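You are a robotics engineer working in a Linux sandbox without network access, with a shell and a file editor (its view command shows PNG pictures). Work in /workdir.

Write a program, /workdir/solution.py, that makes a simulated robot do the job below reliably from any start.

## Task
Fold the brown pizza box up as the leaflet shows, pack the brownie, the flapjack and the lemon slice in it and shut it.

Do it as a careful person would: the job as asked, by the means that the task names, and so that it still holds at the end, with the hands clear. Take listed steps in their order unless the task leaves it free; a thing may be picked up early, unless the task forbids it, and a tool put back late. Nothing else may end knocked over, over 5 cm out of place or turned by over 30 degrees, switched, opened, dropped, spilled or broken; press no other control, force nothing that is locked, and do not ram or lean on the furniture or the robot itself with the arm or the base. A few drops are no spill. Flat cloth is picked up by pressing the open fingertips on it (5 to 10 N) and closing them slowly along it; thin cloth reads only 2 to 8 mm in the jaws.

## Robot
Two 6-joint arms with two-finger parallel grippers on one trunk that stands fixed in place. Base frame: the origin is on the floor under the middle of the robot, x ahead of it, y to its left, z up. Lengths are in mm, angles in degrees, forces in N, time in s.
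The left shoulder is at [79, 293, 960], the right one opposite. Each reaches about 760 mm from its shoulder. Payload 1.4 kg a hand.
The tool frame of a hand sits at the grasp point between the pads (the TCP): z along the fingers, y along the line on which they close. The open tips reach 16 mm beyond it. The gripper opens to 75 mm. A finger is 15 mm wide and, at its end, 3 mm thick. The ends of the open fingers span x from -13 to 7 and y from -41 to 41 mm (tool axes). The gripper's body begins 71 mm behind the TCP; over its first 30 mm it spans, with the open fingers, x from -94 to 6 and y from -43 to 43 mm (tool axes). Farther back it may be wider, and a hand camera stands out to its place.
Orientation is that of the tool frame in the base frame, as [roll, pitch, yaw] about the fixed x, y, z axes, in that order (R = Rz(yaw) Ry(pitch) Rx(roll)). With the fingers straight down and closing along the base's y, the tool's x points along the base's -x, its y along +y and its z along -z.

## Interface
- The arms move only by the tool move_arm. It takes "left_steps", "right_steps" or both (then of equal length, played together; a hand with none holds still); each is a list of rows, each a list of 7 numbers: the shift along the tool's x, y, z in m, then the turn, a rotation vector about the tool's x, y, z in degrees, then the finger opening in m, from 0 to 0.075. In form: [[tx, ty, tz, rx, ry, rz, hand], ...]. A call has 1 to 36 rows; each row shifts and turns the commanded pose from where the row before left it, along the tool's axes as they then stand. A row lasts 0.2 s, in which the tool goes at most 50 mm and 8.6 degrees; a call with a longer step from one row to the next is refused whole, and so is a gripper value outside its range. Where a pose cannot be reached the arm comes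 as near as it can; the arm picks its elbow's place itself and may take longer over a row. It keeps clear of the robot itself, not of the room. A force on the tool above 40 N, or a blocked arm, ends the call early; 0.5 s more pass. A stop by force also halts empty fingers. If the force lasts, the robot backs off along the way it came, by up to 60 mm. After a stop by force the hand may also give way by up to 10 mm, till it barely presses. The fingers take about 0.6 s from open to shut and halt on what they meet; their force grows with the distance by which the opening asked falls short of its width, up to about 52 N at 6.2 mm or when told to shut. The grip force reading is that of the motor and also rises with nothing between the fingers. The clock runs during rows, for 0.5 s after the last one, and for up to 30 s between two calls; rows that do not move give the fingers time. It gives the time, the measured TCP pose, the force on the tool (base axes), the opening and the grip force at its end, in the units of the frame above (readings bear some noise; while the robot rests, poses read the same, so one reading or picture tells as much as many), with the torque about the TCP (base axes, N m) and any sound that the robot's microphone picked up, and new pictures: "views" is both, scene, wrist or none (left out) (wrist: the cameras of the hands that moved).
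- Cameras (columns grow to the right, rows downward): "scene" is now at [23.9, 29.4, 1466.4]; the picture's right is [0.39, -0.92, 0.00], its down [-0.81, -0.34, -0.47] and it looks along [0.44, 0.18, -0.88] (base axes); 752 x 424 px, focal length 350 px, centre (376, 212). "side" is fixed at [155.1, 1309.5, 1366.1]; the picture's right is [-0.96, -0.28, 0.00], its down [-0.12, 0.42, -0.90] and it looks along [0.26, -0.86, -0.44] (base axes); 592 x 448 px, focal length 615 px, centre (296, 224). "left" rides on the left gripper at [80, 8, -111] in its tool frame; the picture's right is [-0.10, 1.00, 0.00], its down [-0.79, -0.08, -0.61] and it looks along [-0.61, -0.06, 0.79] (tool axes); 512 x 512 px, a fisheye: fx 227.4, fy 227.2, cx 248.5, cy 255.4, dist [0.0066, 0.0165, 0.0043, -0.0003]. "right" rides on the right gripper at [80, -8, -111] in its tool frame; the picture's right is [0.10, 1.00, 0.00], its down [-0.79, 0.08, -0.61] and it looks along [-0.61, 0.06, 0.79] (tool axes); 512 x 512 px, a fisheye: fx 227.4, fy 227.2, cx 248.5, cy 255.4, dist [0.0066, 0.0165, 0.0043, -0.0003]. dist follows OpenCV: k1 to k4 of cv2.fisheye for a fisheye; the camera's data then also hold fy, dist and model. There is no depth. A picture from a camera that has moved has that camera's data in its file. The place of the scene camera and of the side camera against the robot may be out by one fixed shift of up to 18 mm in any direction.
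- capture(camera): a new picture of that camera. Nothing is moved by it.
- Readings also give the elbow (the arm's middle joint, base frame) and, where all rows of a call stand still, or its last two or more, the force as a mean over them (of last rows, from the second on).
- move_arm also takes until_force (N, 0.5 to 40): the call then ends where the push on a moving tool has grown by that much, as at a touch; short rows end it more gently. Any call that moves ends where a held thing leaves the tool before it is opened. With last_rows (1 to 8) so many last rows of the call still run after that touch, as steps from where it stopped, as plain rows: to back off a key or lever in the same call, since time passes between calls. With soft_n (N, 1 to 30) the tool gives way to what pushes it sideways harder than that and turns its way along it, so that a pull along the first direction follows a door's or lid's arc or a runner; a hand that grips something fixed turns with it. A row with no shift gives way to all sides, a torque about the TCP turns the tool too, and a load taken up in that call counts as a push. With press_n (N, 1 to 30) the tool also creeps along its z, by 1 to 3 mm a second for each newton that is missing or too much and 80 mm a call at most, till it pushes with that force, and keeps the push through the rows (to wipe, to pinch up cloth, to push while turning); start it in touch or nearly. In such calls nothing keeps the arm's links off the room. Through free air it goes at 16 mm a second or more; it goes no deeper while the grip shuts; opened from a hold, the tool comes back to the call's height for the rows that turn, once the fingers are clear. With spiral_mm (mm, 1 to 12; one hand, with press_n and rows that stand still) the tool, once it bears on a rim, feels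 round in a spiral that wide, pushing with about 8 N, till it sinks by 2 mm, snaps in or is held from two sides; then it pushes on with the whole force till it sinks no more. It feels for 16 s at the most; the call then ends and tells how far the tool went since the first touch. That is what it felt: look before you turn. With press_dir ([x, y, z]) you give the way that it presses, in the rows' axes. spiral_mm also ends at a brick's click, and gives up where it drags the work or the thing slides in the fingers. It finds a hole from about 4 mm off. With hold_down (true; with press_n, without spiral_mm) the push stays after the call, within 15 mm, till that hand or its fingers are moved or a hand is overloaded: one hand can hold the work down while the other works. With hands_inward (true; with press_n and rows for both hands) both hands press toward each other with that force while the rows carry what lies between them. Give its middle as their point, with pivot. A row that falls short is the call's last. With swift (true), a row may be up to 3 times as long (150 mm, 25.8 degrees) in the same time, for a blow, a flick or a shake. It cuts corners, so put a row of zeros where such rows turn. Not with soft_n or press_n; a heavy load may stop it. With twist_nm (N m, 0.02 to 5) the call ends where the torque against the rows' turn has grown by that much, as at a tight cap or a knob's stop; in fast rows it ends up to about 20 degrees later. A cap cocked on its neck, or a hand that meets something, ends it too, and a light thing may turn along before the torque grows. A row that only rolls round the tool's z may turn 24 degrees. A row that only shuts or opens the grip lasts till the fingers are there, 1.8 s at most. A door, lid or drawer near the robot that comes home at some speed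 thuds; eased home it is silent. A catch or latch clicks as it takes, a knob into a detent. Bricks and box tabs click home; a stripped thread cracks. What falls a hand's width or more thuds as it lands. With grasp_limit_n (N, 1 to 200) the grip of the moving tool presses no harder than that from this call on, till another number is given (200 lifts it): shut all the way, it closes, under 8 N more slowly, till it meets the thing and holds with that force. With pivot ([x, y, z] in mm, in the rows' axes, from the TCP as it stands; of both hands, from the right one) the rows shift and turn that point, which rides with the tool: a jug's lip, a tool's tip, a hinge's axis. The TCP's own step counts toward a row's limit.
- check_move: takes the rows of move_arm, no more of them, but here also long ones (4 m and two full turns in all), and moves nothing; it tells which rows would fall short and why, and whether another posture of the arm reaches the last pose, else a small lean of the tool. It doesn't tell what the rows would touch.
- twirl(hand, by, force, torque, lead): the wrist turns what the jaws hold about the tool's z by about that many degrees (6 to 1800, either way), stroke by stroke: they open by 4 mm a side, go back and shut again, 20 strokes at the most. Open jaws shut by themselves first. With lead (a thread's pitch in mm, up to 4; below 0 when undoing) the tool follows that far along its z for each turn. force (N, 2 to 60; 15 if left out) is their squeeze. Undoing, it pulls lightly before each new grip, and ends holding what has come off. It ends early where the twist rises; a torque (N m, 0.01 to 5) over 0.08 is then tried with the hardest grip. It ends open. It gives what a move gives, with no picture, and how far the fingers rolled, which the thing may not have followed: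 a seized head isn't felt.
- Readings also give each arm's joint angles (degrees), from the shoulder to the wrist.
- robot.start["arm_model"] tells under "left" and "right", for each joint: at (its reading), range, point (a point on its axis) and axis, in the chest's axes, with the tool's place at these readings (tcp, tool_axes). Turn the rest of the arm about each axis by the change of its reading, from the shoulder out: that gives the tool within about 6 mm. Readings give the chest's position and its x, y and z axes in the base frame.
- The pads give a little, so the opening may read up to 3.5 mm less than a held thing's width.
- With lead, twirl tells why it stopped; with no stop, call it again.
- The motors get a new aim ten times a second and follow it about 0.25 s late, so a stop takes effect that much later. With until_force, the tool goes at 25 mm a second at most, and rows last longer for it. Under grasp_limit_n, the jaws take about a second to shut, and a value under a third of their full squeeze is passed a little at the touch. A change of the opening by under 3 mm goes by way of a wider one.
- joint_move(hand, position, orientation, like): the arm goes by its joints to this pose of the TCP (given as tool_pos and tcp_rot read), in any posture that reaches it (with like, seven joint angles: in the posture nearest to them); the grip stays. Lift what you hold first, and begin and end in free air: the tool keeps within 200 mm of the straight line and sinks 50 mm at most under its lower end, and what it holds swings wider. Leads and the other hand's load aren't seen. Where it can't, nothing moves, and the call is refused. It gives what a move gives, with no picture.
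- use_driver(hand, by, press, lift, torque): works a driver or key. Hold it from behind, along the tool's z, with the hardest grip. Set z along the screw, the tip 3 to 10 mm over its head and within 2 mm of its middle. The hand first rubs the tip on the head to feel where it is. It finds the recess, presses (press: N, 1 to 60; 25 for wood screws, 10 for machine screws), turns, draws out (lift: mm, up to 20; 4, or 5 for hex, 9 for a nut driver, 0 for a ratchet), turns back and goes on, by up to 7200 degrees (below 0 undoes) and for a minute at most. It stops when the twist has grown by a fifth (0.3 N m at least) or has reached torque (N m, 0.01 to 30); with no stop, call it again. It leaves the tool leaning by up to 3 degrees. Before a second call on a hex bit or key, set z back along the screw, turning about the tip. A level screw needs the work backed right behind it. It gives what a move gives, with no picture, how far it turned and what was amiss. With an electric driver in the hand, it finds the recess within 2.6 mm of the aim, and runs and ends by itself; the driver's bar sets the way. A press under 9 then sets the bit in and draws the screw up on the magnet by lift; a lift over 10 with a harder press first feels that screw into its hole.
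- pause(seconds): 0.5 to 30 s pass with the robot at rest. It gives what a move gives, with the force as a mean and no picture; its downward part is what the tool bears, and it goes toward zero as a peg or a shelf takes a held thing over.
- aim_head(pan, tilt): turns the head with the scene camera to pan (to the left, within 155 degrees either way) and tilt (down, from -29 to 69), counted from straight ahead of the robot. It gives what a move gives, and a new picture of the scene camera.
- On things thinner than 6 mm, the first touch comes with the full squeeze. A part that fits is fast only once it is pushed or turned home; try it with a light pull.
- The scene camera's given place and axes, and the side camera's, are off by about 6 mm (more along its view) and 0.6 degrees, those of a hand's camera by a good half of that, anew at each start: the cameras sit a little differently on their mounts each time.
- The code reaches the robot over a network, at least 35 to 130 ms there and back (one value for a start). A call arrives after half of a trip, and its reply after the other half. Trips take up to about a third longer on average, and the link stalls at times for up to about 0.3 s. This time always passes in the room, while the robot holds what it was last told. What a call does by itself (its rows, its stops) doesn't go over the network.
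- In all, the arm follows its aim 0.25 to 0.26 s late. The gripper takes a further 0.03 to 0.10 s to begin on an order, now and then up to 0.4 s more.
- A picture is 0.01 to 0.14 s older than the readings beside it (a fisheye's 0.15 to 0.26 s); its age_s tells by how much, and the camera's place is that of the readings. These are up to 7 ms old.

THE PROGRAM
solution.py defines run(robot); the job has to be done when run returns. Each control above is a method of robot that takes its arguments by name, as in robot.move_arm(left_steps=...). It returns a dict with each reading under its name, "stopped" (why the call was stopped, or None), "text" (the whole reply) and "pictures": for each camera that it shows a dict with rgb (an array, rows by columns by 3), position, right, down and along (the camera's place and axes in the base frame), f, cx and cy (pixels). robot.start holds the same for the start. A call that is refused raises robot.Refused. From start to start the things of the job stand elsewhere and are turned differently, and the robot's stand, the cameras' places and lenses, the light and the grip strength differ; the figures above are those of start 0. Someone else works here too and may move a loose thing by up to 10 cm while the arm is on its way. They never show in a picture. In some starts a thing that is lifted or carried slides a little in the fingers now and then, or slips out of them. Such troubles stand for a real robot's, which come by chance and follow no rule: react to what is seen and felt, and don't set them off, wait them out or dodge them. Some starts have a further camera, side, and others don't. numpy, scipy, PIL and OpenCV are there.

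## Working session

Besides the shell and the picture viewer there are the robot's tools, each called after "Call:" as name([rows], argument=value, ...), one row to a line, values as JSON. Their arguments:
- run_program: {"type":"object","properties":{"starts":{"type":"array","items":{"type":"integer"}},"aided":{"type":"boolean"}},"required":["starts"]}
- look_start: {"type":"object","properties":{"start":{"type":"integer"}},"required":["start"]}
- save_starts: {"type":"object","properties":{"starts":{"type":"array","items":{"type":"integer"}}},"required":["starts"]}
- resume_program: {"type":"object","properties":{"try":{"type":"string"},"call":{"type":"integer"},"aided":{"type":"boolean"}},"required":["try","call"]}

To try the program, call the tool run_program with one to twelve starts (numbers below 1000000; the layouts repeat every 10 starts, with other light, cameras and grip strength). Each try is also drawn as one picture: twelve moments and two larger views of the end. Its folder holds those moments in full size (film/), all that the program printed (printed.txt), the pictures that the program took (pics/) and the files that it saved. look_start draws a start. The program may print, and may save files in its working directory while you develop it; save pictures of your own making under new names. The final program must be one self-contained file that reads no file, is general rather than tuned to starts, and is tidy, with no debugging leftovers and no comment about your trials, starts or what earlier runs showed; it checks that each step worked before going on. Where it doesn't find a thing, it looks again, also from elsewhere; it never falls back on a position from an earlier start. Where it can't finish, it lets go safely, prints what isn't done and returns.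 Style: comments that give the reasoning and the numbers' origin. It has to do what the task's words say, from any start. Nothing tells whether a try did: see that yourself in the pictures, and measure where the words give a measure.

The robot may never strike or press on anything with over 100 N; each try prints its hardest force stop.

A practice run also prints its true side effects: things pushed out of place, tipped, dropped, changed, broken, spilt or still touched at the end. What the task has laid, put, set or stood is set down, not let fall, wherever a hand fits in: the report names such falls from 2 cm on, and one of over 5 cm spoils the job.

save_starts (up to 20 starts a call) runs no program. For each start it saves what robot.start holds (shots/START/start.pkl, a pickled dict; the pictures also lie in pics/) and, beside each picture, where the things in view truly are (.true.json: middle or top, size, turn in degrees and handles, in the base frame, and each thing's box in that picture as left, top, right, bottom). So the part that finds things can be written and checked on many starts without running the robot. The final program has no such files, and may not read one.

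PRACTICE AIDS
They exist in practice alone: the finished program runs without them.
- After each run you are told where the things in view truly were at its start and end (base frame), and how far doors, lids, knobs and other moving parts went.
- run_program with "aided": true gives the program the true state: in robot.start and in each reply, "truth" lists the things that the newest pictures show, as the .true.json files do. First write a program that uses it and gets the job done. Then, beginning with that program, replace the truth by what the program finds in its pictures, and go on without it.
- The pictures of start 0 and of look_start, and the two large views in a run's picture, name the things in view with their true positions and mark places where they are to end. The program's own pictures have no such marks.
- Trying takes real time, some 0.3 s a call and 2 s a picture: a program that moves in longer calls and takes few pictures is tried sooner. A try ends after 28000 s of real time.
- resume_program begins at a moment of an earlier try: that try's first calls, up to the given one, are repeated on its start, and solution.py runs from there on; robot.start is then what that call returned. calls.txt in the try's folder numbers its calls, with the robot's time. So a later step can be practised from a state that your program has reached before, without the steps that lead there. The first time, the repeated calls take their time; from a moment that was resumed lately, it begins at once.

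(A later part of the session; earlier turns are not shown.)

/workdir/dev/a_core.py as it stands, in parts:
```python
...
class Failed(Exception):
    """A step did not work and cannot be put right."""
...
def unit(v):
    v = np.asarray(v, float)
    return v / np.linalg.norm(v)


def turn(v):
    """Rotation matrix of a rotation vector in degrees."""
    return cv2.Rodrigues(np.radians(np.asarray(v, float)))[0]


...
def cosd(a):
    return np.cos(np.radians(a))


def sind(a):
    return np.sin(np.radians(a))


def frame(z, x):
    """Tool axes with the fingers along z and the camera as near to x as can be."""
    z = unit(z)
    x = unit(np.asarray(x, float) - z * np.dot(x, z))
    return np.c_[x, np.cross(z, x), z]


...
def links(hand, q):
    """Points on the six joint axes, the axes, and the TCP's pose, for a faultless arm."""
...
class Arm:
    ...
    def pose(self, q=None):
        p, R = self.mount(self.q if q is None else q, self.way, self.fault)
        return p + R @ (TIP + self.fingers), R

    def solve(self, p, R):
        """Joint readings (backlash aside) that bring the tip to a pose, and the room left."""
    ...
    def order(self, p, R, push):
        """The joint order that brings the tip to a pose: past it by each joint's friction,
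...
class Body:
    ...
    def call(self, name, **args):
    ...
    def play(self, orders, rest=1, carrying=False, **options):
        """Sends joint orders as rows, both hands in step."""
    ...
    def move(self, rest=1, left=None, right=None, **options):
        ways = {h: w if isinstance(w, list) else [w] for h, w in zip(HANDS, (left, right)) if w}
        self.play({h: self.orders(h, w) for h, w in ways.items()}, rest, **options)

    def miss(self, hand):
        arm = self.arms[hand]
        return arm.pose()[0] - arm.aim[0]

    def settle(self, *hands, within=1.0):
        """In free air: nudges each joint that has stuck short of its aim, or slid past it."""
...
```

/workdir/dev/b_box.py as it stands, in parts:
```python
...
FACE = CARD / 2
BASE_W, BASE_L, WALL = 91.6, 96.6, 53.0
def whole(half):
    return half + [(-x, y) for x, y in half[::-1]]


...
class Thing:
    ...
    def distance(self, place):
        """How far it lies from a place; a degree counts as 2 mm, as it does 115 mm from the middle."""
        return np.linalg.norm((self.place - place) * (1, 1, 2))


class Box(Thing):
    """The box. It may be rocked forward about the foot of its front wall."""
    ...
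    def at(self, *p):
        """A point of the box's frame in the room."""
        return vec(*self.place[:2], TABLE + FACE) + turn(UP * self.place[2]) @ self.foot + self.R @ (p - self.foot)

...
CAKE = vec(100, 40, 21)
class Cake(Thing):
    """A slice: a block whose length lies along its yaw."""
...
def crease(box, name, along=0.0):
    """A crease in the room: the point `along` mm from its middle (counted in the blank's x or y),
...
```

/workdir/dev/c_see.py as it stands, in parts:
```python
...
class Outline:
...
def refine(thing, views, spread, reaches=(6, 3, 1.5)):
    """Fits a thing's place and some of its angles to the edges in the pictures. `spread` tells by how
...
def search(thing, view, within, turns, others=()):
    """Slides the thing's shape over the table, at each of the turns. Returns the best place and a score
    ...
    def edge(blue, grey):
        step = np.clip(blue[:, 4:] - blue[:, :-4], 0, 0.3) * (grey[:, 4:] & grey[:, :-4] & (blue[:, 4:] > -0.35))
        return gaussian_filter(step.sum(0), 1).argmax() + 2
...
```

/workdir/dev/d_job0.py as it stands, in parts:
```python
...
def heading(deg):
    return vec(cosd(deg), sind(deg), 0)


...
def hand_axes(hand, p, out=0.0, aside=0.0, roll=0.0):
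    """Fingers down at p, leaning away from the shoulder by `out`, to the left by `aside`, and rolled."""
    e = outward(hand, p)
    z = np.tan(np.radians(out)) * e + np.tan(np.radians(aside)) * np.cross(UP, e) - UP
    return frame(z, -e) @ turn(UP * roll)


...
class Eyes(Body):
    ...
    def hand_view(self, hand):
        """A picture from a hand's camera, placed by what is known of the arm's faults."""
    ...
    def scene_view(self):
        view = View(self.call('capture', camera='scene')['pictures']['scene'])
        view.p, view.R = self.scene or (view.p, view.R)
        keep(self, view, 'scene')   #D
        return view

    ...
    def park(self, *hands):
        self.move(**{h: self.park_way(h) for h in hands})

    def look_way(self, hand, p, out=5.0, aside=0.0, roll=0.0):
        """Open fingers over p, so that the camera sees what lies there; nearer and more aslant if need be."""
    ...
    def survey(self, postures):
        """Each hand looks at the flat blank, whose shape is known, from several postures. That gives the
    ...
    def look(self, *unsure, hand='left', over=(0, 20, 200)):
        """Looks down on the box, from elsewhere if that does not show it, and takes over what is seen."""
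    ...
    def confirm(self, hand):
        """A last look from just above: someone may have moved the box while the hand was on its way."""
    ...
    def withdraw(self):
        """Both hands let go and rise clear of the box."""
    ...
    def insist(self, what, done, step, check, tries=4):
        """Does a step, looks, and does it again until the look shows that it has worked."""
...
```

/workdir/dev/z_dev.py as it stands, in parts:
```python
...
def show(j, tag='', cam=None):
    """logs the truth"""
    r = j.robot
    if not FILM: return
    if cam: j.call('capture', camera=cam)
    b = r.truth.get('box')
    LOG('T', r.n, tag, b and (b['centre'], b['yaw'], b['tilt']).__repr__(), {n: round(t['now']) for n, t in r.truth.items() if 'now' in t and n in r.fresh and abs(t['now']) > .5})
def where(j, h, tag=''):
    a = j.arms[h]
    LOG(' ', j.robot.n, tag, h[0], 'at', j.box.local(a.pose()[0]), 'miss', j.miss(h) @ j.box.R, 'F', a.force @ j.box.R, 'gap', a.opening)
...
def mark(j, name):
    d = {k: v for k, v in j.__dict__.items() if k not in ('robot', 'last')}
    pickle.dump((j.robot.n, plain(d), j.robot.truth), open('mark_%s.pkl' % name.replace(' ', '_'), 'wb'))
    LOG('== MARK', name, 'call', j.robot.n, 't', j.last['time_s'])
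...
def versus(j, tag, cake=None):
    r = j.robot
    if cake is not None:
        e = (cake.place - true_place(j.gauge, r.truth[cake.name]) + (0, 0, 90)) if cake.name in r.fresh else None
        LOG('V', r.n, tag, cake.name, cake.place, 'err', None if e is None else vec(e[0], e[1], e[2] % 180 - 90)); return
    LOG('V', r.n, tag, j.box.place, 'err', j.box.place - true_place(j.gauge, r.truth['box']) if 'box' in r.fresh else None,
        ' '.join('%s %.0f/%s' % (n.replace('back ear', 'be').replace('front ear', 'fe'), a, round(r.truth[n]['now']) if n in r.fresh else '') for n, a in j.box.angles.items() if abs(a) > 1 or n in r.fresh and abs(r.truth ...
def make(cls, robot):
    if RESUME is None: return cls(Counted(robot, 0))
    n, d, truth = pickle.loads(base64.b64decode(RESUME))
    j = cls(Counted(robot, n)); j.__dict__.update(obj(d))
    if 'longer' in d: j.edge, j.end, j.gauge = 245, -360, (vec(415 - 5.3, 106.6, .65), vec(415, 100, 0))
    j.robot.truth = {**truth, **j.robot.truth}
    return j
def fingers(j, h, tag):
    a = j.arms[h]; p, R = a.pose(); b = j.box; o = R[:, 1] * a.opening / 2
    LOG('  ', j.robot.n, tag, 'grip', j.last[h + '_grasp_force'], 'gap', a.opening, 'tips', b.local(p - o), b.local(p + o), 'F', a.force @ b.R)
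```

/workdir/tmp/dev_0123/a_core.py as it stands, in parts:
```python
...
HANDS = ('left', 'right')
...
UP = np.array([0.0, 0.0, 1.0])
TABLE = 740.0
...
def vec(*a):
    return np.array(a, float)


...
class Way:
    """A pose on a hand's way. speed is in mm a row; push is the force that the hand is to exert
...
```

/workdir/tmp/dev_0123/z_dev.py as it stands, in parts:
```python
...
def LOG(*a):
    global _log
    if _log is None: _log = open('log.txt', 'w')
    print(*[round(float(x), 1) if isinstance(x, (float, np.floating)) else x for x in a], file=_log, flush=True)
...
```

```bash
cd /workdir/dev; grep -h "click" ../runs/06*/log.txt | head -3; cat > f_fold.py <<'E'


# ---------------------------------------------------------------- folding the base

def fold_axes(box, name, lean, flip=1, pitch=0.0):
    """Jaws across a crease, fingers square to the parent panel, then leaning the way that it folds."""
    _, A, _, N = crease(box, name)
    return turn(A * lean) @ frame(-N, A * flip) @ turn((0, pitch, 0))


def lowest(R, gap=0.0):
    """How far the lowest corner of the fingers' ends lies below their middle."""
    return max(-(R @ vec(x, y, 0))[2] for x in (-6, 7) for y in (-gap / 2 - 3, gap / 2 + 3))


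class Flap:
    """Poses of shut fingers at the free edge of a flap that swings up about a crease of the base."""

    def __init__(self, box, name, length, along, flip, pitch=0.0):
        self.box, self.name, self.length, self.flip, self.pitch = box, name, length, flip, pitch
        self.C, self.A, self.O, _ = crease(box, name, along)
        self.force = 245 / length
        self.under = min(length / 5.5, 25)

    def way(self, angle, tilt, under=0.0, off=0.0, z=0.0, inward=0.0, fold=0.0, down=0.0, **more):
        d = turn(self.A * angle) @ self.O
        n = np.cross(self.A, d)
        p = self.C + self.length * d - FACE * n - under * (UP if angle < 90 else d) + (off + 3) * self.O + z * UP
        pitch = self.pitch * min((p[2] - TABLE) / 85, 1)
        return Way(p, fold_axes(self.box, self.name, tilt, self.flip, pitch), 0, push=fold * n - inward * d - down * UP, **more)


class Folder(Eyes):
    def least_lean(self, hand, points, roll=0.0, aside=0.0):
        """The least lean from the shoulder at which a hand gets to all the points with room to spare."""
        for lean in np.arange(0, 61, 2.0):
            if all(self.arms[hand].solve(p, hand_axes(hand, p, lean, aside, roll))[1] > 14 for p in points):
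                return lean
        raise Failed('the %s hand cannot reach %s' % (hand, np.round(points[0])))

    def slide(self, goal, press=8.0):
        start = self.box.place
        goal = goal + np.clip(0.25 * (goal - start), (-5, -5, -5), (5, 5, 5))
        boxes = [Box(*place) for place in np.linspace(start, goal, int(self.box.distance(goal) / 8) + 2)]
        hover, come, drag, leave = {}, {}, {}, {}
        for hand, spot in (('left', (-15, 150, FACE)), ('right', (-40, -170, FACE))):
            points = [b.at(*spot) for b in boxes]
            lean = self.least_lean(hand, [p + 80 * UP for p in points])
            axes = [hand_axes(hand, p, lean) for p in points]
            points = [p + lowest(R) * UP for p, R in zip(points, axes)]
            hover[hand] = Way(points[0] + 80 * UP, axes[0], 0, free=True)
            come[hand] = [Way(points[0] + 8 * UP, axes[0], speed=20), Way(points[0], axes[0], speed=4), Way(points[0], axes[0], push=-press * UP)]
            drag[hand] = [Way(p, R, push=press * (0.45 * unit(p - o) - UP)) for p, o, R in zip(points[1:], points, axes[1:])]
            drag[hand].append(Way(points[-1], axes[-1], push=-press * UP))
            leave[hand] = [Way(points[-1], axes[-1]), Way(points[-1] + 90 * UP, axes[-1])]
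        self.move(**hover, rest=2)
        self.confirm('left')
        self.move(**come)
        self.move(**drag, rest=2)
        self.box.place = goal
        for h in HANDS: where(self, h, 'slid')   #D
        self.move(**leave)
        self.park('right')

    def bring(self, *goal):
        self.insist('sliding the box', lambda: self.box.distance(goal) < 12, lambda: self.slide(vec(*goal)), self.look, 5)

    def hold(self, hand, spot, out, aside=0.0, roll=0.0, press=16.0, gap=0.0):
        """Pins the blank to the table with the fingers' ends."""
        p = self.box.at(*spot, FACE)
        R = hand_axes(hand, p, out, aside, roll)
        p = p + lowest(R, gap) * UP
        self.move(**{hand: Way(p + 100 * UP, R, gap, free=True)}, rest=2)
        self.confirm(hand)
        self.move(**{hand: [Way(p + 8 * UP, R, speed=25), Way(p, R, speed=4), Way(p, R, push=-press * UP)]})
        self.pin = hand, p, R, press

    def brace(self, force):
        """The pinning hand's order for taking a sideways force as well."""
        hand, p, R, press = self.pin
        return {hand: Way(p, R, push=force - press * UP)}

    def unpin(self):
        hand, p, R, _ = self.pin
        self.move(**{hand: [Way(p, R), Way(p + 100 * UP, R)]})
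        self.park(hand)

    def bears(self, hand, flap):
        """Whether the fingers still push on the flap: once they slip off, the arm catches up with its order."""
        arm = self.arms[hand]
        LOG('   bears', (links(hand, arm.q)[2] - links(hand, arm.told)[2]) @ flap.O)   #D
        return (links(hand, arm.q)[2] - links(hand, arm.told)[2]) @ flap.O > 13

    def back_off(self, hand, flap):
        p, R = self.arms[hand].pose()
        self.move(**{hand: [Way(p, R), Way(p + 25 * UP, R), flap.way(0, 0, off=12, z=p[2] - TABLE + 25)]}, **self.brace(0 * UP))

    def lift_edge(self, hand, flap, end, until, rise, shove=9.5):
        """Runs the fingers' ends along the table into the edge of a flat flap, and draws the edge up by friction."""
        way = end.way
        self.move(**{hand: [way(0, 7, off=9, z=70, free=True), way(0, 7, off=9, z=8, speed=20)]})
        self.settle(hand, within=2)
        self.move(**{hand: [way(0, 7, off=8, speed=4), way(0, 7, off=8, down=3), way(0, 7, down=3, inward=1, speed=4)]}, rest=0)
        self.move(**{hand: way(0, 7, down=2.5, inward=shove)}, **self.brace(shove / 3 * flap.O))
        where(self, hand, 'engaged')   #D
        self.move(**{hand: [way(t, 7, z=min(t / 2, rise), inward=shove, fold=0.8 * end.force * min(t / 12, 0.9 + t / 180))
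                            for t in np.linspace(0, until, 15)[1:]]})
        where(self, hand, 'lifted'); show(self, 'lifted', hand)   #D
        if self.bears(hand, flap):
            angle = np.degrees(np.arcsin(min((self.arms[hand].pose()[0] - end.C)[2] / end.length, 1)))
            self.move(**{hand: [way(angle, 7, fold=0.4 * end.force), way(angle / 2, 3, off=12)]}, **self.brace(0 * UP))
        else:
            self.back_off(hand, flap)

    def scoop(self, hand, flap, end, until, rise, lifted):
        """Gets a flat flap up to about 55 degrees. Friction on its edge lifts `end`, the flap or its last
        part, far enough for a crease to take a set; then the fingers come again, behind the edge."""
        way, inward = flap.way, 2.5 + 0.85 * flap.force
        for attempt in range(4):
            if lifted and not attempt:
                self.move(**{hand: way(0, -5, off=10, z=70, free=True)})
            else:
                self.lift_edge(hand, flap, end, until, rise)
            self.move(**{hand: [way(0, -5, off=10, z=10, speed=15), way(0, -5, off=8, down=1, speed=5), way(0, -5, down=1, speed=6),
                                way(0, -5, down=1, inward=inward)]}, **self.brace(0.4 * inward * flap.O))
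            where(self, hand, 'under'); show(self, '', hand)   #D
            self.move(**{hand: [way(t, -5, min(flap.under, t), inward=inward * np.interp(t, (20, 45), (1, 0.6)),
                                    fold=flap.force * np.clip((t - 9) / 15, 0, 1)) for t in range(6, 55, 4)]})
            where(self, hand, 'second'); show(self, 'second', hand)   #D
            if self.bears(hand, flap):
                return
            self.back_off(hand, flap)
        raise Failed('the %s would not come up' % flap.name)

    def push_home(self, hand, toward, most):
        """Pushes harder until the tip has got as far as it was told to. The arm gives about 5 mm a newton."""
        arm = self.arms[hand]
        (p, R), push, more = arm.aim, arm.push[:3], 0
        for _ in range(4):
            short = -self.miss(hand) @ toward
            if short < 1.5 or more >= most:
                break
            more = min(more + 0.3 + 0.2 * short, most)
            self.move(**{hand: Way(p, R, push=push + more * toward)})

    def raise_side(self, name, hand, along, flip, pin):
        flap, first = Flap(self.box, name, 53.2, along, flip), self.box.angles[name]
        way = flap.way
        self.move(**{hand: way(0, 5, off=12, z=100, free=True)})
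        self.hold(*pin)
        if first < 40:
            self.scoop(hand, flap, flap, 42, 4, first > 9)
        else:
            self.move(**{hand: [way(first, -5, 8, off=18, z=40), way(first, -5, 8, off=18, speed=15)]})
        self.move(**{hand: [way(t, -5, 8, inward=max(0, (75 - t) / 10), fold=4.6) for t in np.arange(max(first, 60), 125, 8)]})
        where(self, hand, 'over'); show(self, 'over', hand)   #D
        self.move(**{hand: [way(t, -5, 8, fold=4.6 + (t - 122) / 25) for t in range(130, 149, 6)]}, **self.brace(1.5 * flap.O))
        self.push_home(hand, turn(flap.A * 238) @ flap.O, 4)
        where(self, hand, 'home'); show(self, 'home', hand)   #D
        self.call('pause', seconds=10)
        self.move(**{hand: [way(t, -5, 8, fold=(t - 80) / 20) for t in (135, 115, 95)] + [way(80, -5, 5, off=8), way(80, -2, off=8, z=50)]},
                  **self.brace(0 * UP))
        self.park(hand)
        self.unpin()

    def sides_place(self):
        """The near side's edge needs the table under it."""
        return max(420, self.edge + 112), 105, 33

    def fold_sides(self):
        for name, place, how in (('side-', self.sides_place(), ('right', -45, 1, ('left', (5, -45), 12, -25, 0))),
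                                 ('side+', (420, 105, 33), ('left', 55, -1, ('right', (-5, 55), 22, -18, -60)))):
            def step():
                self.bring(*place)
                self.raise_side(name, *how)
            self.insist('raising a side', lambda: self.box.angles[name] > 82, step, lambda: self.look(name))
            mark(self, name)   #D

    def push_ear(self, hand, name, roll, until=143):
        C, A, O, N = crease(self.box, name)
        C = C + A * (TABLE + 20 - C[2]) / A[2]
        R = hand_axes(hand, C, self.least_lean(hand, [C + 50 * turn(A * t) @ O + 40 * UP for t in (-30, 30, 90, 145)], roll), 0, roll)
        outer = -np.sign(R[:, 1] @ N)
        corners = [R @ vec(7, outer * y, -h) for h in (0, 28) for y in (15, 18 + 0.27 * h)]

        def way(angle, force=0.0, z=0.0, **more):
            d = turn(A * angle) @ O
            n = np.cross(A, d)
            r = np.interp(angle, (30, 90), (48, 43))
            return Way(C + r * d - (max(n @ c for c in corners) + FACE) * n - (d @ corners[0]) * d + z * UP, R, 30, push=force * n, **more)
        first = self.box.angles[name] - 16
        self.move(**{hand: [way(first, z=50, free=True), way(first, z=40)]})
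        self.settle(hand, within=2)
        self.move(**{hand: [way(first, speed=15)] + [way(t, np.clip((t - first - 12) / 8, 0, 1.8)) for t in np.linspace(first + 10, until, 19)]})
        where(self, hand, name); show(self, '', hand)   #D
        self.call('pause', seconds=8)
        self.move(**{hand: [way(until - 25, 1), way(95), way(65), way(65, z=55)]})

    def stand_corner(self, hand, name, roll):
        """Folding an ear pushes its side outward; a push on their corner stands it up again."""
        C, A, O, N = crease(self.box, name)
        inward = unit(N * (1, 1, 0))
        p = C + A * (TABLE + 20 - C[2]) / A[2] + 20 * UP - 6 * O - 7 * inward
        R = hand_axes(hand, p, self.least_lean(hand, [p - 18 * inward + 40 * UP], roll), 0, roll)
        self.move(**{hand: [Way(p - 18 * inward + 35 * UP, R, 0, free=True), Way(p - 18 * inward, R, speed=20), Way(p, R, speed=8),
                            Way(p + 5 * inward, R, push=3.5 * inward)]}, rest=4)
        where(self, hand, 'nudge'); show(self, '', hand)   #D
        self.move(**{hand: [Way(p - 15 * inward, R), Way(p - 15 * inward + 40 * UP, R)]})

    def fold_ears(self):
        for end, hand, rolls, pin in (('back ear', 'left', (-75, -100), ('right', (0, -70), 22)),
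                                      ('front ear', 'right', (90, 100), ('left', (0, 50), 10))):
            def amiss():
                return [(s, roll) for s, roll in zip('+-', rolls) if self.box.angles[end + s] < 75 or self.box.angles['side' + s] < 83]

            def step():
                self.bring(*EARS_PLACE)
                self.park(hand)
                self.hold(*pin, gap=70)
                for s, roll in amiss():
                    if self.box.angles[end + s] < 75:
                        self.push_ear(hand, end + s, roll)
                    self.stand_corner(hand, end + s, roll)
                self.park(hand)
                self.unpin()
            self.insist('folding the ears in', lambda: not amiss(), step, lambda: self.look(end + '+', end + '-'))
            mark(self, end)   #D

    def clicks(self):
        return self.heard.count('click')

    def roll_front(self):
        self.bring(*EARS_PLACE)
        self.hold('left', (0, 50), 10, gap=70)
        flap = Flap(self.box, 'front', 111, -12, 1, -15)
        self.scoop('right', flap, Flap(self.box, 'inner', 51.1, -12, 1), 50, 9, False)
        self.move(right=[flap.way(t, -5, 20, inward=max(0, (80 - t) / 10), fold=2.0) for t in range(60, 91, 6)])
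        where(self, 'right', 'up'); show(self, 'up', 'right'); mark(self, 'G')   #D
        self.roll_over(flap)

    def roll_over(self, flap):
        C, A, O, arm = flap.C, flap.A, flap.O, self.arms['right']

        def way(t):
            d, n = turn(A * t) @ UP, turn(A * t) @ -O
            lead = C + WALL * UP + 6.9 * turn(A * t / 2) @ UP + 37 * d - FACE * n
            tilt = np.interp(t, (0, 60, 90, 120, 160), (-5, -25, -25, -14, 0))
            inward = turn(A * tilt) @ -O
            lead = lead - np.interp(t, (70, 110), (3, 0)) * inward
            gap = max(((C - lead) @ O + FACE) / cosd(tilt) + np.interp(t, (10, 45, 88, 115), (0, 15, 15, 0)), 0)
            push = np.interp(t, (0, 15), (2, 5.2)) * (max(cosd(t), 0.1) * -O - 1.15 * sind(t) * UP)
            return Way(lead - gap / 2 * inward, fold_axes(self.box, 'front', tilt, 1, flap.pitch * np.interp(t, (60, 150), (1, 0.5))), gap, push=push)
        for part in np.array_split(np.arange(7.5, 151, 7.5), 5):
            self.move(right=[way(t) for t in part])
            if part[-1] > 80:
                self.push_home('right', -UP, 8)
            fingers(self, 'right', part[-1]); show(self, '', 'right')   #D
            if part[-1] == 90:
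                self.unpin()
        p, R = arm.pose()[0], way(180).R
        p = p + O * ((C - p) @ O - 9)
        p[2] = TABLE + 7
        self.move(right=Way(p, R, 20, speed=4, push=-9 * UP), rest=2)
        fingers(self, 'right', 'low'); show(self, '', 'right')   #D
        p = p + 4 * O
        self.move(right=[Way(p, R, 20), Way(p, R, 0)], rest=6)
        fingers(self, 'right', 'squeezed'); show(self, '', 'right'); mark(self, 'H')   #D
        self.lock_roll()
        self.move(right=Way(p, R, 45), rest=3)
        self.move(right=Way(p + 90 * UP, R))
        self.park('right')
        self.box.angles.update(front=90, top=81, inner=99)

    def lock_roll(self):
        """With the roll in its jaws, the hand bears down till both tabs have clicked into their slots."""
        p, R = self.arms['right'].pose()
        for force in (8, 14, 20):
            if self.clicks() < 2:
                self.move(right=Way(p, R, push=-force * UP), rest=3)
                fingers(self, 'right', force); show(self, '', 'right')   #D
        self.move(right=Way(p, R))


EARS_PLACE = (415, 112, 2)
E
cat > h_cake.py <<'E'


# ---------------------------------------------------------------- the cakes

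LEAN = 10          # more, and the fingers' sloping backs would meet the far wall inside the box


def cake_axes(yaw):
    """Jaws across a cake whose length lies along `yaw`; the camera is at the end that `yaw` points from."""
    return frame(-UP, -heading(yaw)) @ turn((0, -LEAN, 0))


def patch(place, length=CAKE[0], width=CAKE[1]):
    """A rectangle on the table."""
    return place[:2] + np.array(whole([(length / 2, -width / 2), (length / 2, width / 2)])) @ turn(UP * place[2])[:2, :2].T


def apart(a, b):
    """The gap between two convex patches of the table, each given by its points; below 0 if they overlap."""
    return max((q @ edges[:, :2].T + edges[:, 2]).min(0).max() for edges, q in ((ConvexHull(a).equations, b), (ConvexHull(b).equations, a)))


def footprint(box):
    return np.concatenate(box.corners())[:, :2]


class Packer(Lidder):
    def grasp_yaw(self, x, y, yaw):
        """Of the two ways round to take a cake, the one that leaves the arm more room, and that room."""
        arm = self.arms['right']
        room, best = max((min(arm.solve(vec(x, y, TABLE + z), cake_axes(a))[1] for z in (5, 86)), a) for a in (yaw, yaw + 180))
        return best, room

    def cake_in(self, view, cake, within, least=0.5):
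        """The cake as a picture shows it, if it lies within so many mm of where it is thought to be."""
        seen, score = search(cake, view, vec(*within), np.arange(-90, 90, 10))
        LOG('   cake', cake.name, '%.2f' % score)   #D
        return refine(seen, [view], {'place': (10, 10, 10)}, (4, 2, 1.5)) if score > least else None

    def find_cake(self, name):
        """Looks for a cake on the whole table: with the scene camera, then with the right hand's."""
        low, high = vec(self.edge, self.end), vec(780, 330)
        anywhere = Cake(name, *(low + high) / 2, 0)
        self.park('right')
        cake = self.cake_in(self.scene_view(), anywhere, (high - low) / 2)
        for x, y in ((400, -200), (550, -150), (420, 0)):
            if not cake:
                self.move(right=self.look_way('right', vec(x, y, TABLE + 200)), rest=2)
                cake = self.cake_in(self.hand_view('right'), anywhere, (high - low) / 2)
        if not cake:
            raise Failed('the %s is nowhere to be seen' % name)
        self.cakes[name] = cake
        versus(self, 'found', cake)   #D

    def hover(self, name, way_for):
        """Brings the right hand over a cake, and follows it if the hand's camera shows it elsewhere."""
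        for _ in range(3):
            cake = self.cakes[name]
            self.move(right=way_for(cake.place), rest=2)
            seen = self.cake_in(self.hand_view('right'), cake, (130, 130))
            if not seen:
                raise Failed('the %s is not where it was' % name)
            self.cakes[name] = seen
            versus(self, 'hover', seen)   #D
            if seen.distance(cake.place) < 20:
                break
        return self.cakes[name].place

    def draw(self, name, goal):
        """Presses lightly on a cake that is too far off to be lifted, and draws it nearer."""
        def over(place):
            p = vec(*place[:2], TABLE + 70)
            return Way(p, hand_axes('right', p, self.least_lean('right', [p], 90), 0, 90), 0, free=True)
        place = self.hover(name, over)
        points = np.linspace((*place[:2], TABLE + CAKE[2]), (*goal[:2], TABLE + CAKE[2]), 9)
        lean = self.least_lean('right', [points[0] + 40 * UP], 90)
        axes = [hand_axes('right', p, lean, 0, 90) for p in points]
        points = [p + lowest(R) * UP for p, R in zip(points, axes)]
        self.move(right=Way(points[0] + 10 * UP, axes[0], speed=20))
        self.settle('right', within=2)
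        self.move(right=[Way(points[0], axes[0], speed=4), Way(points[0], axes[0], push=-3 * UP)])
        self.move(right=[Way(p, R, push=3 * (0.5 * unit(p - o) - UP), speed=15) for p, o, R in zip(points[1:], points, axes[1:])])
        where(self, 'right', 'drawn')   #D
        self.move(right=[Way(points[-1], axes[-1]), Way(points[-1] + 70 * UP, axes[-1])])

    def lift(self, name):
        def over(place, z=86, **more):
            return Way((*place[:2], self.cakes[name].floor + z), cake_axes(self.grasp_yaw(*place)[0]), 64, **more)
        arm, place = self.arms['right'], self.hover(name, lambda place: over(place, free=True))
        self.move(right=[over(place, 60), over(place, 34)])
        self.settle('right', within=2)
        self.move(right=over(place, 6, speed=10))
        self.settle('right', within=1.5)
        self.play({'right': [(arm.told, 0.0)]}, rest=6, grasp_limit_n=12)
        fingers(self, 'right', 'cake')   #D
        if not 35 < arm.opening < 44:
            self.let_go()
            raise Failed('the fingers did not get the %s across its width' % name)
        self.move(right=Way(arm.aim[0] + 12 * UP, arm.aim[1], speed=8), carrying=True)

    def let_go(self):
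        self.play({'right': [(self.arms['right'].told, 50.0)]}, rest=3, grasp_limit_n=200)
        p, R = self.arms['right'].aim
        self.move(right=Way(p + 30 * UP, R, speed=12))

    def set_down(self, p, R):
        """Carries a cake over the box's walls (55 mm) and sets it down with the tip at p."""
        arm = self.arms['right']
        self.move(right=[Way((*arm.aim[0][:2], TABLE + 76), arm.aim[1], speed=20), Way((*p[:2], TABLE + 76), R, speed=30, free=True)], carrying=True)
        self.settle('right', within=2)
        self.move(right=[Way(p + 6 * UP, R, speed=12), Way(p, R, speed=3), Way(p, R, push=-1.5 * UP)], carrying=True)
        fingers(self, 'right', 'laid')   #D
        self.let_go()

    def free_spot(self, name, keep_out, drawn):
        """A place for a cake where the fingers get round it, as near the table's corner as can be, so
        that there is room for the next. One that is drawn keeps its turn and needs a free way."""
        cake = self.cakes[name]
        others = [c.place for n, c in self.cakes.items() if n != name]
        spots = [vec(x, y, yaw) for x in np.arange(self.edge + 35, 560, 10) for y in np.arange(-290, -140, 10)
                 for yaw in ([cake.place[2]] if drawn else (90, 0))]
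        for spot in sorted(spots, key=lambda s: cake.distance(s) if drawn else s[0] + 0.5 * abs(s[1] + 230) - s[2] / 3):
            ground = patch(spot)
            way = np.r_[ground, patch(cake.place)]
            if ((ground.min(0) > (self.edge + 10, self.end + 6)).all() and apart(ground, keep_out) > (0 if drawn else 15)
                    and all(apart(patch(spot, 104, 68), patch(other, 104, 68)) > 0 for other in others)
                    and not (drawn and any(apart(way, patch(other)) < 4 for other in others))
                    and self.grasp_yaw(*spot)[1] > (22 if drawn else 15)):
                return spot

    def clear_cakes(self):
        """Moves any cake aside that lies where the box will be slid and folded."""
        places = [self.box.place, self.sides_place(), (420, 105, 33), (418, 108, 20), np.add(EARS_PLACE, (0, -15, 0))]
        keep_out = np.concatenate([footprint(Box(*place)) for place in places[1:]])
        self.park(*HANDS)
        for name in CAKES:
            self.find_cake(name)
        for _ in range(8):
            names = sorted((n for n, c in self.cakes.items() if apart(patch(c.place), keep_out) < 6), key=lambda n: self.cakes[n].place[0])
            plans = [(n, self.grasp_yaw(*self.cakes[n].place)[1] < 12) for n in names]
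            plans = [(n, far, self.free_spot(n, keep_out, far)) for n, far in plans]
            plans = [plan for plan in plans if plan[2] is not None]
            LOG('clear', names, plans)   #D
            if not plans:
                return
            name, far, spot = plans[0]
            try:
                if far:
                    self.draw(name, spot)
                else:
                    self.lift(name)
                    self.set_down(vec(*spot[:2], TABLE + 6), cake_axes(self.grasp_yaw(*spot)[0]))
            except Failed as why:
                print('moving the %s aside: %s' % (name, why))
                LOG('!!', why)   #D
            self.withdraw()
            self.find_cake(name)
E
cat > g0.py <<'E'


class Lidder(Folder):
    pass
E
cat > e.py <<'E'


def run(robot):
    j = make(Packer, robot)
    j.park(*HANDS)
    j.call('aim_head', pan=8, tilt=58)
    j.survey(POSTURES[:3]); mark(j, 'S1')
    j.clear_cakes(); mark(j, 'S2')
    j.bring(*j.sides_place())
    j.survey(POSTURES); mark(j, 'A')
    LOG('faults', *[a.fault for a in j.arms.values()])
E
../mk f_fold.py g0.py h_cake.py e.py
```

```text
   # 374 ['heard: click, click']
```

Call:
run_program(starts=[5], aided=true)

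```text
start 5: the program crashed; ended at 129 s after 77 calls; force stops 0; side effects: none; picture: runs/067_start5/film.png
truly, at the start (base frame, mm): brown pizza box middle [479.0, 292.0, 741.0], turned 21.0 degrees; brownie middle [408.0, -150.0, 750.0], turned -4.0 degrees; brown pizza box inside top [479.0, 294.0, 743.0], turned 21.0 degrees; flapjack middle [396.0, -24.0, 750.0], turned -55.0 degrees; lemon slice middle [528.0, -44.0, 750.0], turned 160.0 degrees; brown pizza box left side middle [369.0, 250.0, 741.0], turned to 0.0 degrees (shut 90.0, open 0.0); brown pizza box left back ear middle [325.0, 364.0, 741.0], turned to 0.0 degrees (shut 90.0, open 0.0); brown pizza box left front ear middle [413.0, 135.0, 741.0], turned to -0.0 degrees (shut 90.0, open 0.0); brown pizza box back wall middle [435.0, 407.0, 741.0], turned to -0.0 degrees (shut 90.0, open 0.0); brown pizza box left lid wing middle [291.0, 482.0, 741.0], turned to 0.0 degrees (shut 90.0, open 0.0); brown pizza box front wall middle [523.0, 177.0, 741.0], turned to -0.0 degrees (shut 90.0, open 0.0); brown pizza box wall top middle [534.0, 149.0, 741.0], turned to -0.0 degrees (shut 90.0, open 0.0); brown pizza box inner wall middle [544.0, 121.0, 741.0], turned to -0.0 degrees (shut 90.0, open 0.0); brown pizza box lid middle [393.0, 517.0, 741.0], turned to 0.0 degrees (shut 90.0, open 0.0); brown pizza box right side middle [590.0, 334.0, 741.0], turned to 0.0 degrees (shut 90.0, open 0.0); brown pizza box right back ear middle [546.0, 449.0, 741.0], turned to 0.0 degrees (shut 90.0, open 0.0)
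truly, at the end (base frame, mm): brown pizza box middle [430.0, 118.0, 742.0], turned 35.0 degrees; brownie middle [408.0, -150.0, 750.0], turned -4.0 degrees; brown pizza box inside top [429.0, 119.0, 743.0], turned 35.0 degrees; flapjack middle [353.0, -234.0, 750.0], turned 179.0 degrees; lemon slice middle [529.0, -185.0, 750.0], turned 145.0 degrees; brown pizza box left side middle [333.0, 50.0, 742.0], turned to 0.1 degrees (shut 90.0, open 0.0); brown pizza box back wall middle [359.0, 219.0, 742.0], turned to -0.0 degrees (shut 90.0, open 0.0); brown pizza box front wall middle [500.0, 17.0, 742.0], turned to -0.0 degrees (shut 90.0, open 0.0); brown pizza box left back ear middle [263.0, 150.0, 742.0], turned to 0.1 degrees (shut 90.0, open 0.0); brown pizza box right side middle [526.0, 186.0, 742.0], turned to 0.0 degrees (shut 90.0, open 0.0); brown pizza box left front ear middle [403.0, -50.0, 742.0], turned to 0.0 degrees (shut 90.0, open 0.0); brown pizza box wall top middle [518.0, -8.0, 742.0], turned to -0.1 degrees (shut 90.0, open 0.0); brown pizza box right back ear middle [456.0, 286.0, 742.0], turned to 0.1 degrees (shut 90.0, open 0.0); brown pizza box inner wall middle [534.0, -32.0, 742.0], turned to 0.2 degrees (shut 90.0, open 0.0); brown pizza box right front ear middle [597.0, 85.0, 742.0], turned to 0.1 degrees (shut 90.0, open 0.0); brown pizza box lid middle [291.0, 315.0, 741.0], turned to 0.0 degrees (shut 90.0, open 0.0)
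truly, parts that move: brown pizza box left side turns from 90 (shut) to 0 (open) degrees: 0 at the start, 0 to 0.1 on the way, 0.1 at the end; brown pizza box left back ear turns from 90 (shut) to 0 (open) degrees: 0 at the start, 0 to 0.1 on the way, 0.1 at the end; brown pizza box left front ear turns from 90 (shut) to 0 (open) degrees: -0 at the start, -0 to -0 on the way, 0 at the end; brown pizza box back wall turns from 90 (shut) to 0 (open) degrees: -0 at the start, -0 to -0 on the way, -0 at the end; brown pizza box left lid wing turns from 90 (shut) to 0 (open) degrees: 0 at the start, 0 to 0.1 on the way, 0.1 at the end; brown pizza box front wall turns from 90 (shut) to 0 (open) degrees: -0 at the start, -0 to -0 on the way, -0 at the end; brown pizza box wall top turns from 90 (shut) to 0 (open) degrees: -0 at the start, -0.1 to -0 on the way, -0.1 at the end; brown pizza box inner wall turns from 90 (shut) to 0 (open) degrees: -0 at the start, -0 to 0.2 on the way, 0.2 at the end
Traceback (most recent call last):
  File "solution.py", line 1476, in run
    j.bring(*j.sides_place())
    ~~~~~~~^^^^^^^^^^^^^^^^^^
  File "solution.py", line 1005, in bring
    self.insist('sliding the box', lambda: self.box.distance(goal) < 12, lambda: self.slide(vec(*goal)), self.look, 5)
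    ~~~~~~~~~~~^^^^^^^^^^^^^^^^^^^^^^^^^^^^^^^^^^^^^^^^^^^^^^^^^^^^^^^^^^^^^^^^^^^^^^^^^^^^^^^^^^^^^^^^^^^^^^^^^^^^^^^
  File "solution.py", line 937, in insist
    check()
    ~~~~~^^
  File "solution.py", line 900, in look
    box = self.fit_box([self.hand_view(hand)], unsure)
  File "solution.py", line 884, in fit_box
    for box in (self.box, found)[self.box.distance(found.place) < 8:]:
               ~~~~~~~~~~~~~~~~~^^^^^^^^^^^^^^^^^^^^^^^^^^^^^^^^^^^^^
TypeError: slice indices must be integers or None or have an __index__ method
```

```bash
cd /workdir/dev; ../lg 220 all; sed -i 's/for box in (self.box, found)\[self.box.distance(found.place) < 8:\]:/for box in [found] if self.box.distance(found.place) < 8 else [self.box, found]:/' d_job0.py; ./vw . -k 0.6 -n 4 left right | cut -c1-200
```

```text
left tip [0.4 -2.8 -4.4] fit True
left tip [0.4 -2. -4.6] fit True
left tip [0.4 -3.2 -4.] fit True
right tip [-2.3 1.8 -3.9] fit True
right tip [-1.6 1.9 -3.9] fit True
right tip [-2.2 1.8 -4.5] fit True
resid [1.6 0.8 1.2 0.2 1. 1.]
gauge [-9.5 4.4 1.1] edges 284 -257 scene True fingers [0.4 -2.8 -2.4] [-2.2 1.8 -1.9]
== MARK S1 call 19 t 34.1
 cake brownie 0.78
V 22 found brownie [405.2 -148.2 -4.8] err [-1.9 -1.3 -1.9]
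 cake flapjack 0.78
V 24 found flapjack [392. -23. -52.2] err [-0.7 -1.9 1.7]
 cake lemon slice 0.89
V 26 found lemon slice [523.1 -41.5 -18.1] err [-2. -2.9 0.8]
clear [flapjack, lemon slice] [(flapjack, False, array([349., -230., 0.])), (lemon slice, True, array([519. , -190. , -18.1]))]
 cake flapjack 0.81
V 28 hover flapjack [382.8 -22.4 -54.] err [-9.8 -1.2 -0.1]
 35 cake grip 15.7 gap 40.1 tips [-184. -257.3 1.9] [-222.9 -267.1 2.2] F [0.9 -0.1 2.6]
 41 laid grip 15.9 gap 40.1 tips [-322.4 -459.3 2.9] [-307.4 -422.1 2.8] F [-1.8 -1.5 4.]
 cake flapjack 0.73
V 51 found flapjack [352.7 -233.7 -1.7] err [-1. -1.7 -1.8]
clear [lemon slice] [(lemon slice, True, array([519. , -190. , -18.1]))]
 cake lemon slice 0.62
V 53 hover lemon slice [522.1 -47.7 -19.2] err [-2.9 -9.1 -0.3]
 59 drawn r at [-134.3 -469.4 23.7] miss [3. -0.1 3.7] F [6.5 -0. 2.6] gap 0
 cake lemon slice 0.84
V 68 found lemon slice [526.7 -182.1 -32.6] err [-2.1 -2.6 1.3]
clear [] []
== MARK S2 call 68 t 106.2
 confirm [-1.1 -0.3 -0.1] [265.4 277.] [265.4 276.]
 73 slid l at [-15.4 147.4 1.3] miss [-0.4 -2.6 -0.1] F [3.1 -2. 6.4] gap 0
 73 slid r at [-41.2 -161.1 5.6] miss [-1.2 8.9 0.] F [1.4 1.6 5.3] gap 0
/workdir/runs/067_start5 ['006_left', '009_left', '011_left', '086_left', '096_left', '016_right', '018_right', '021_right', '034_right', '065_right']
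```

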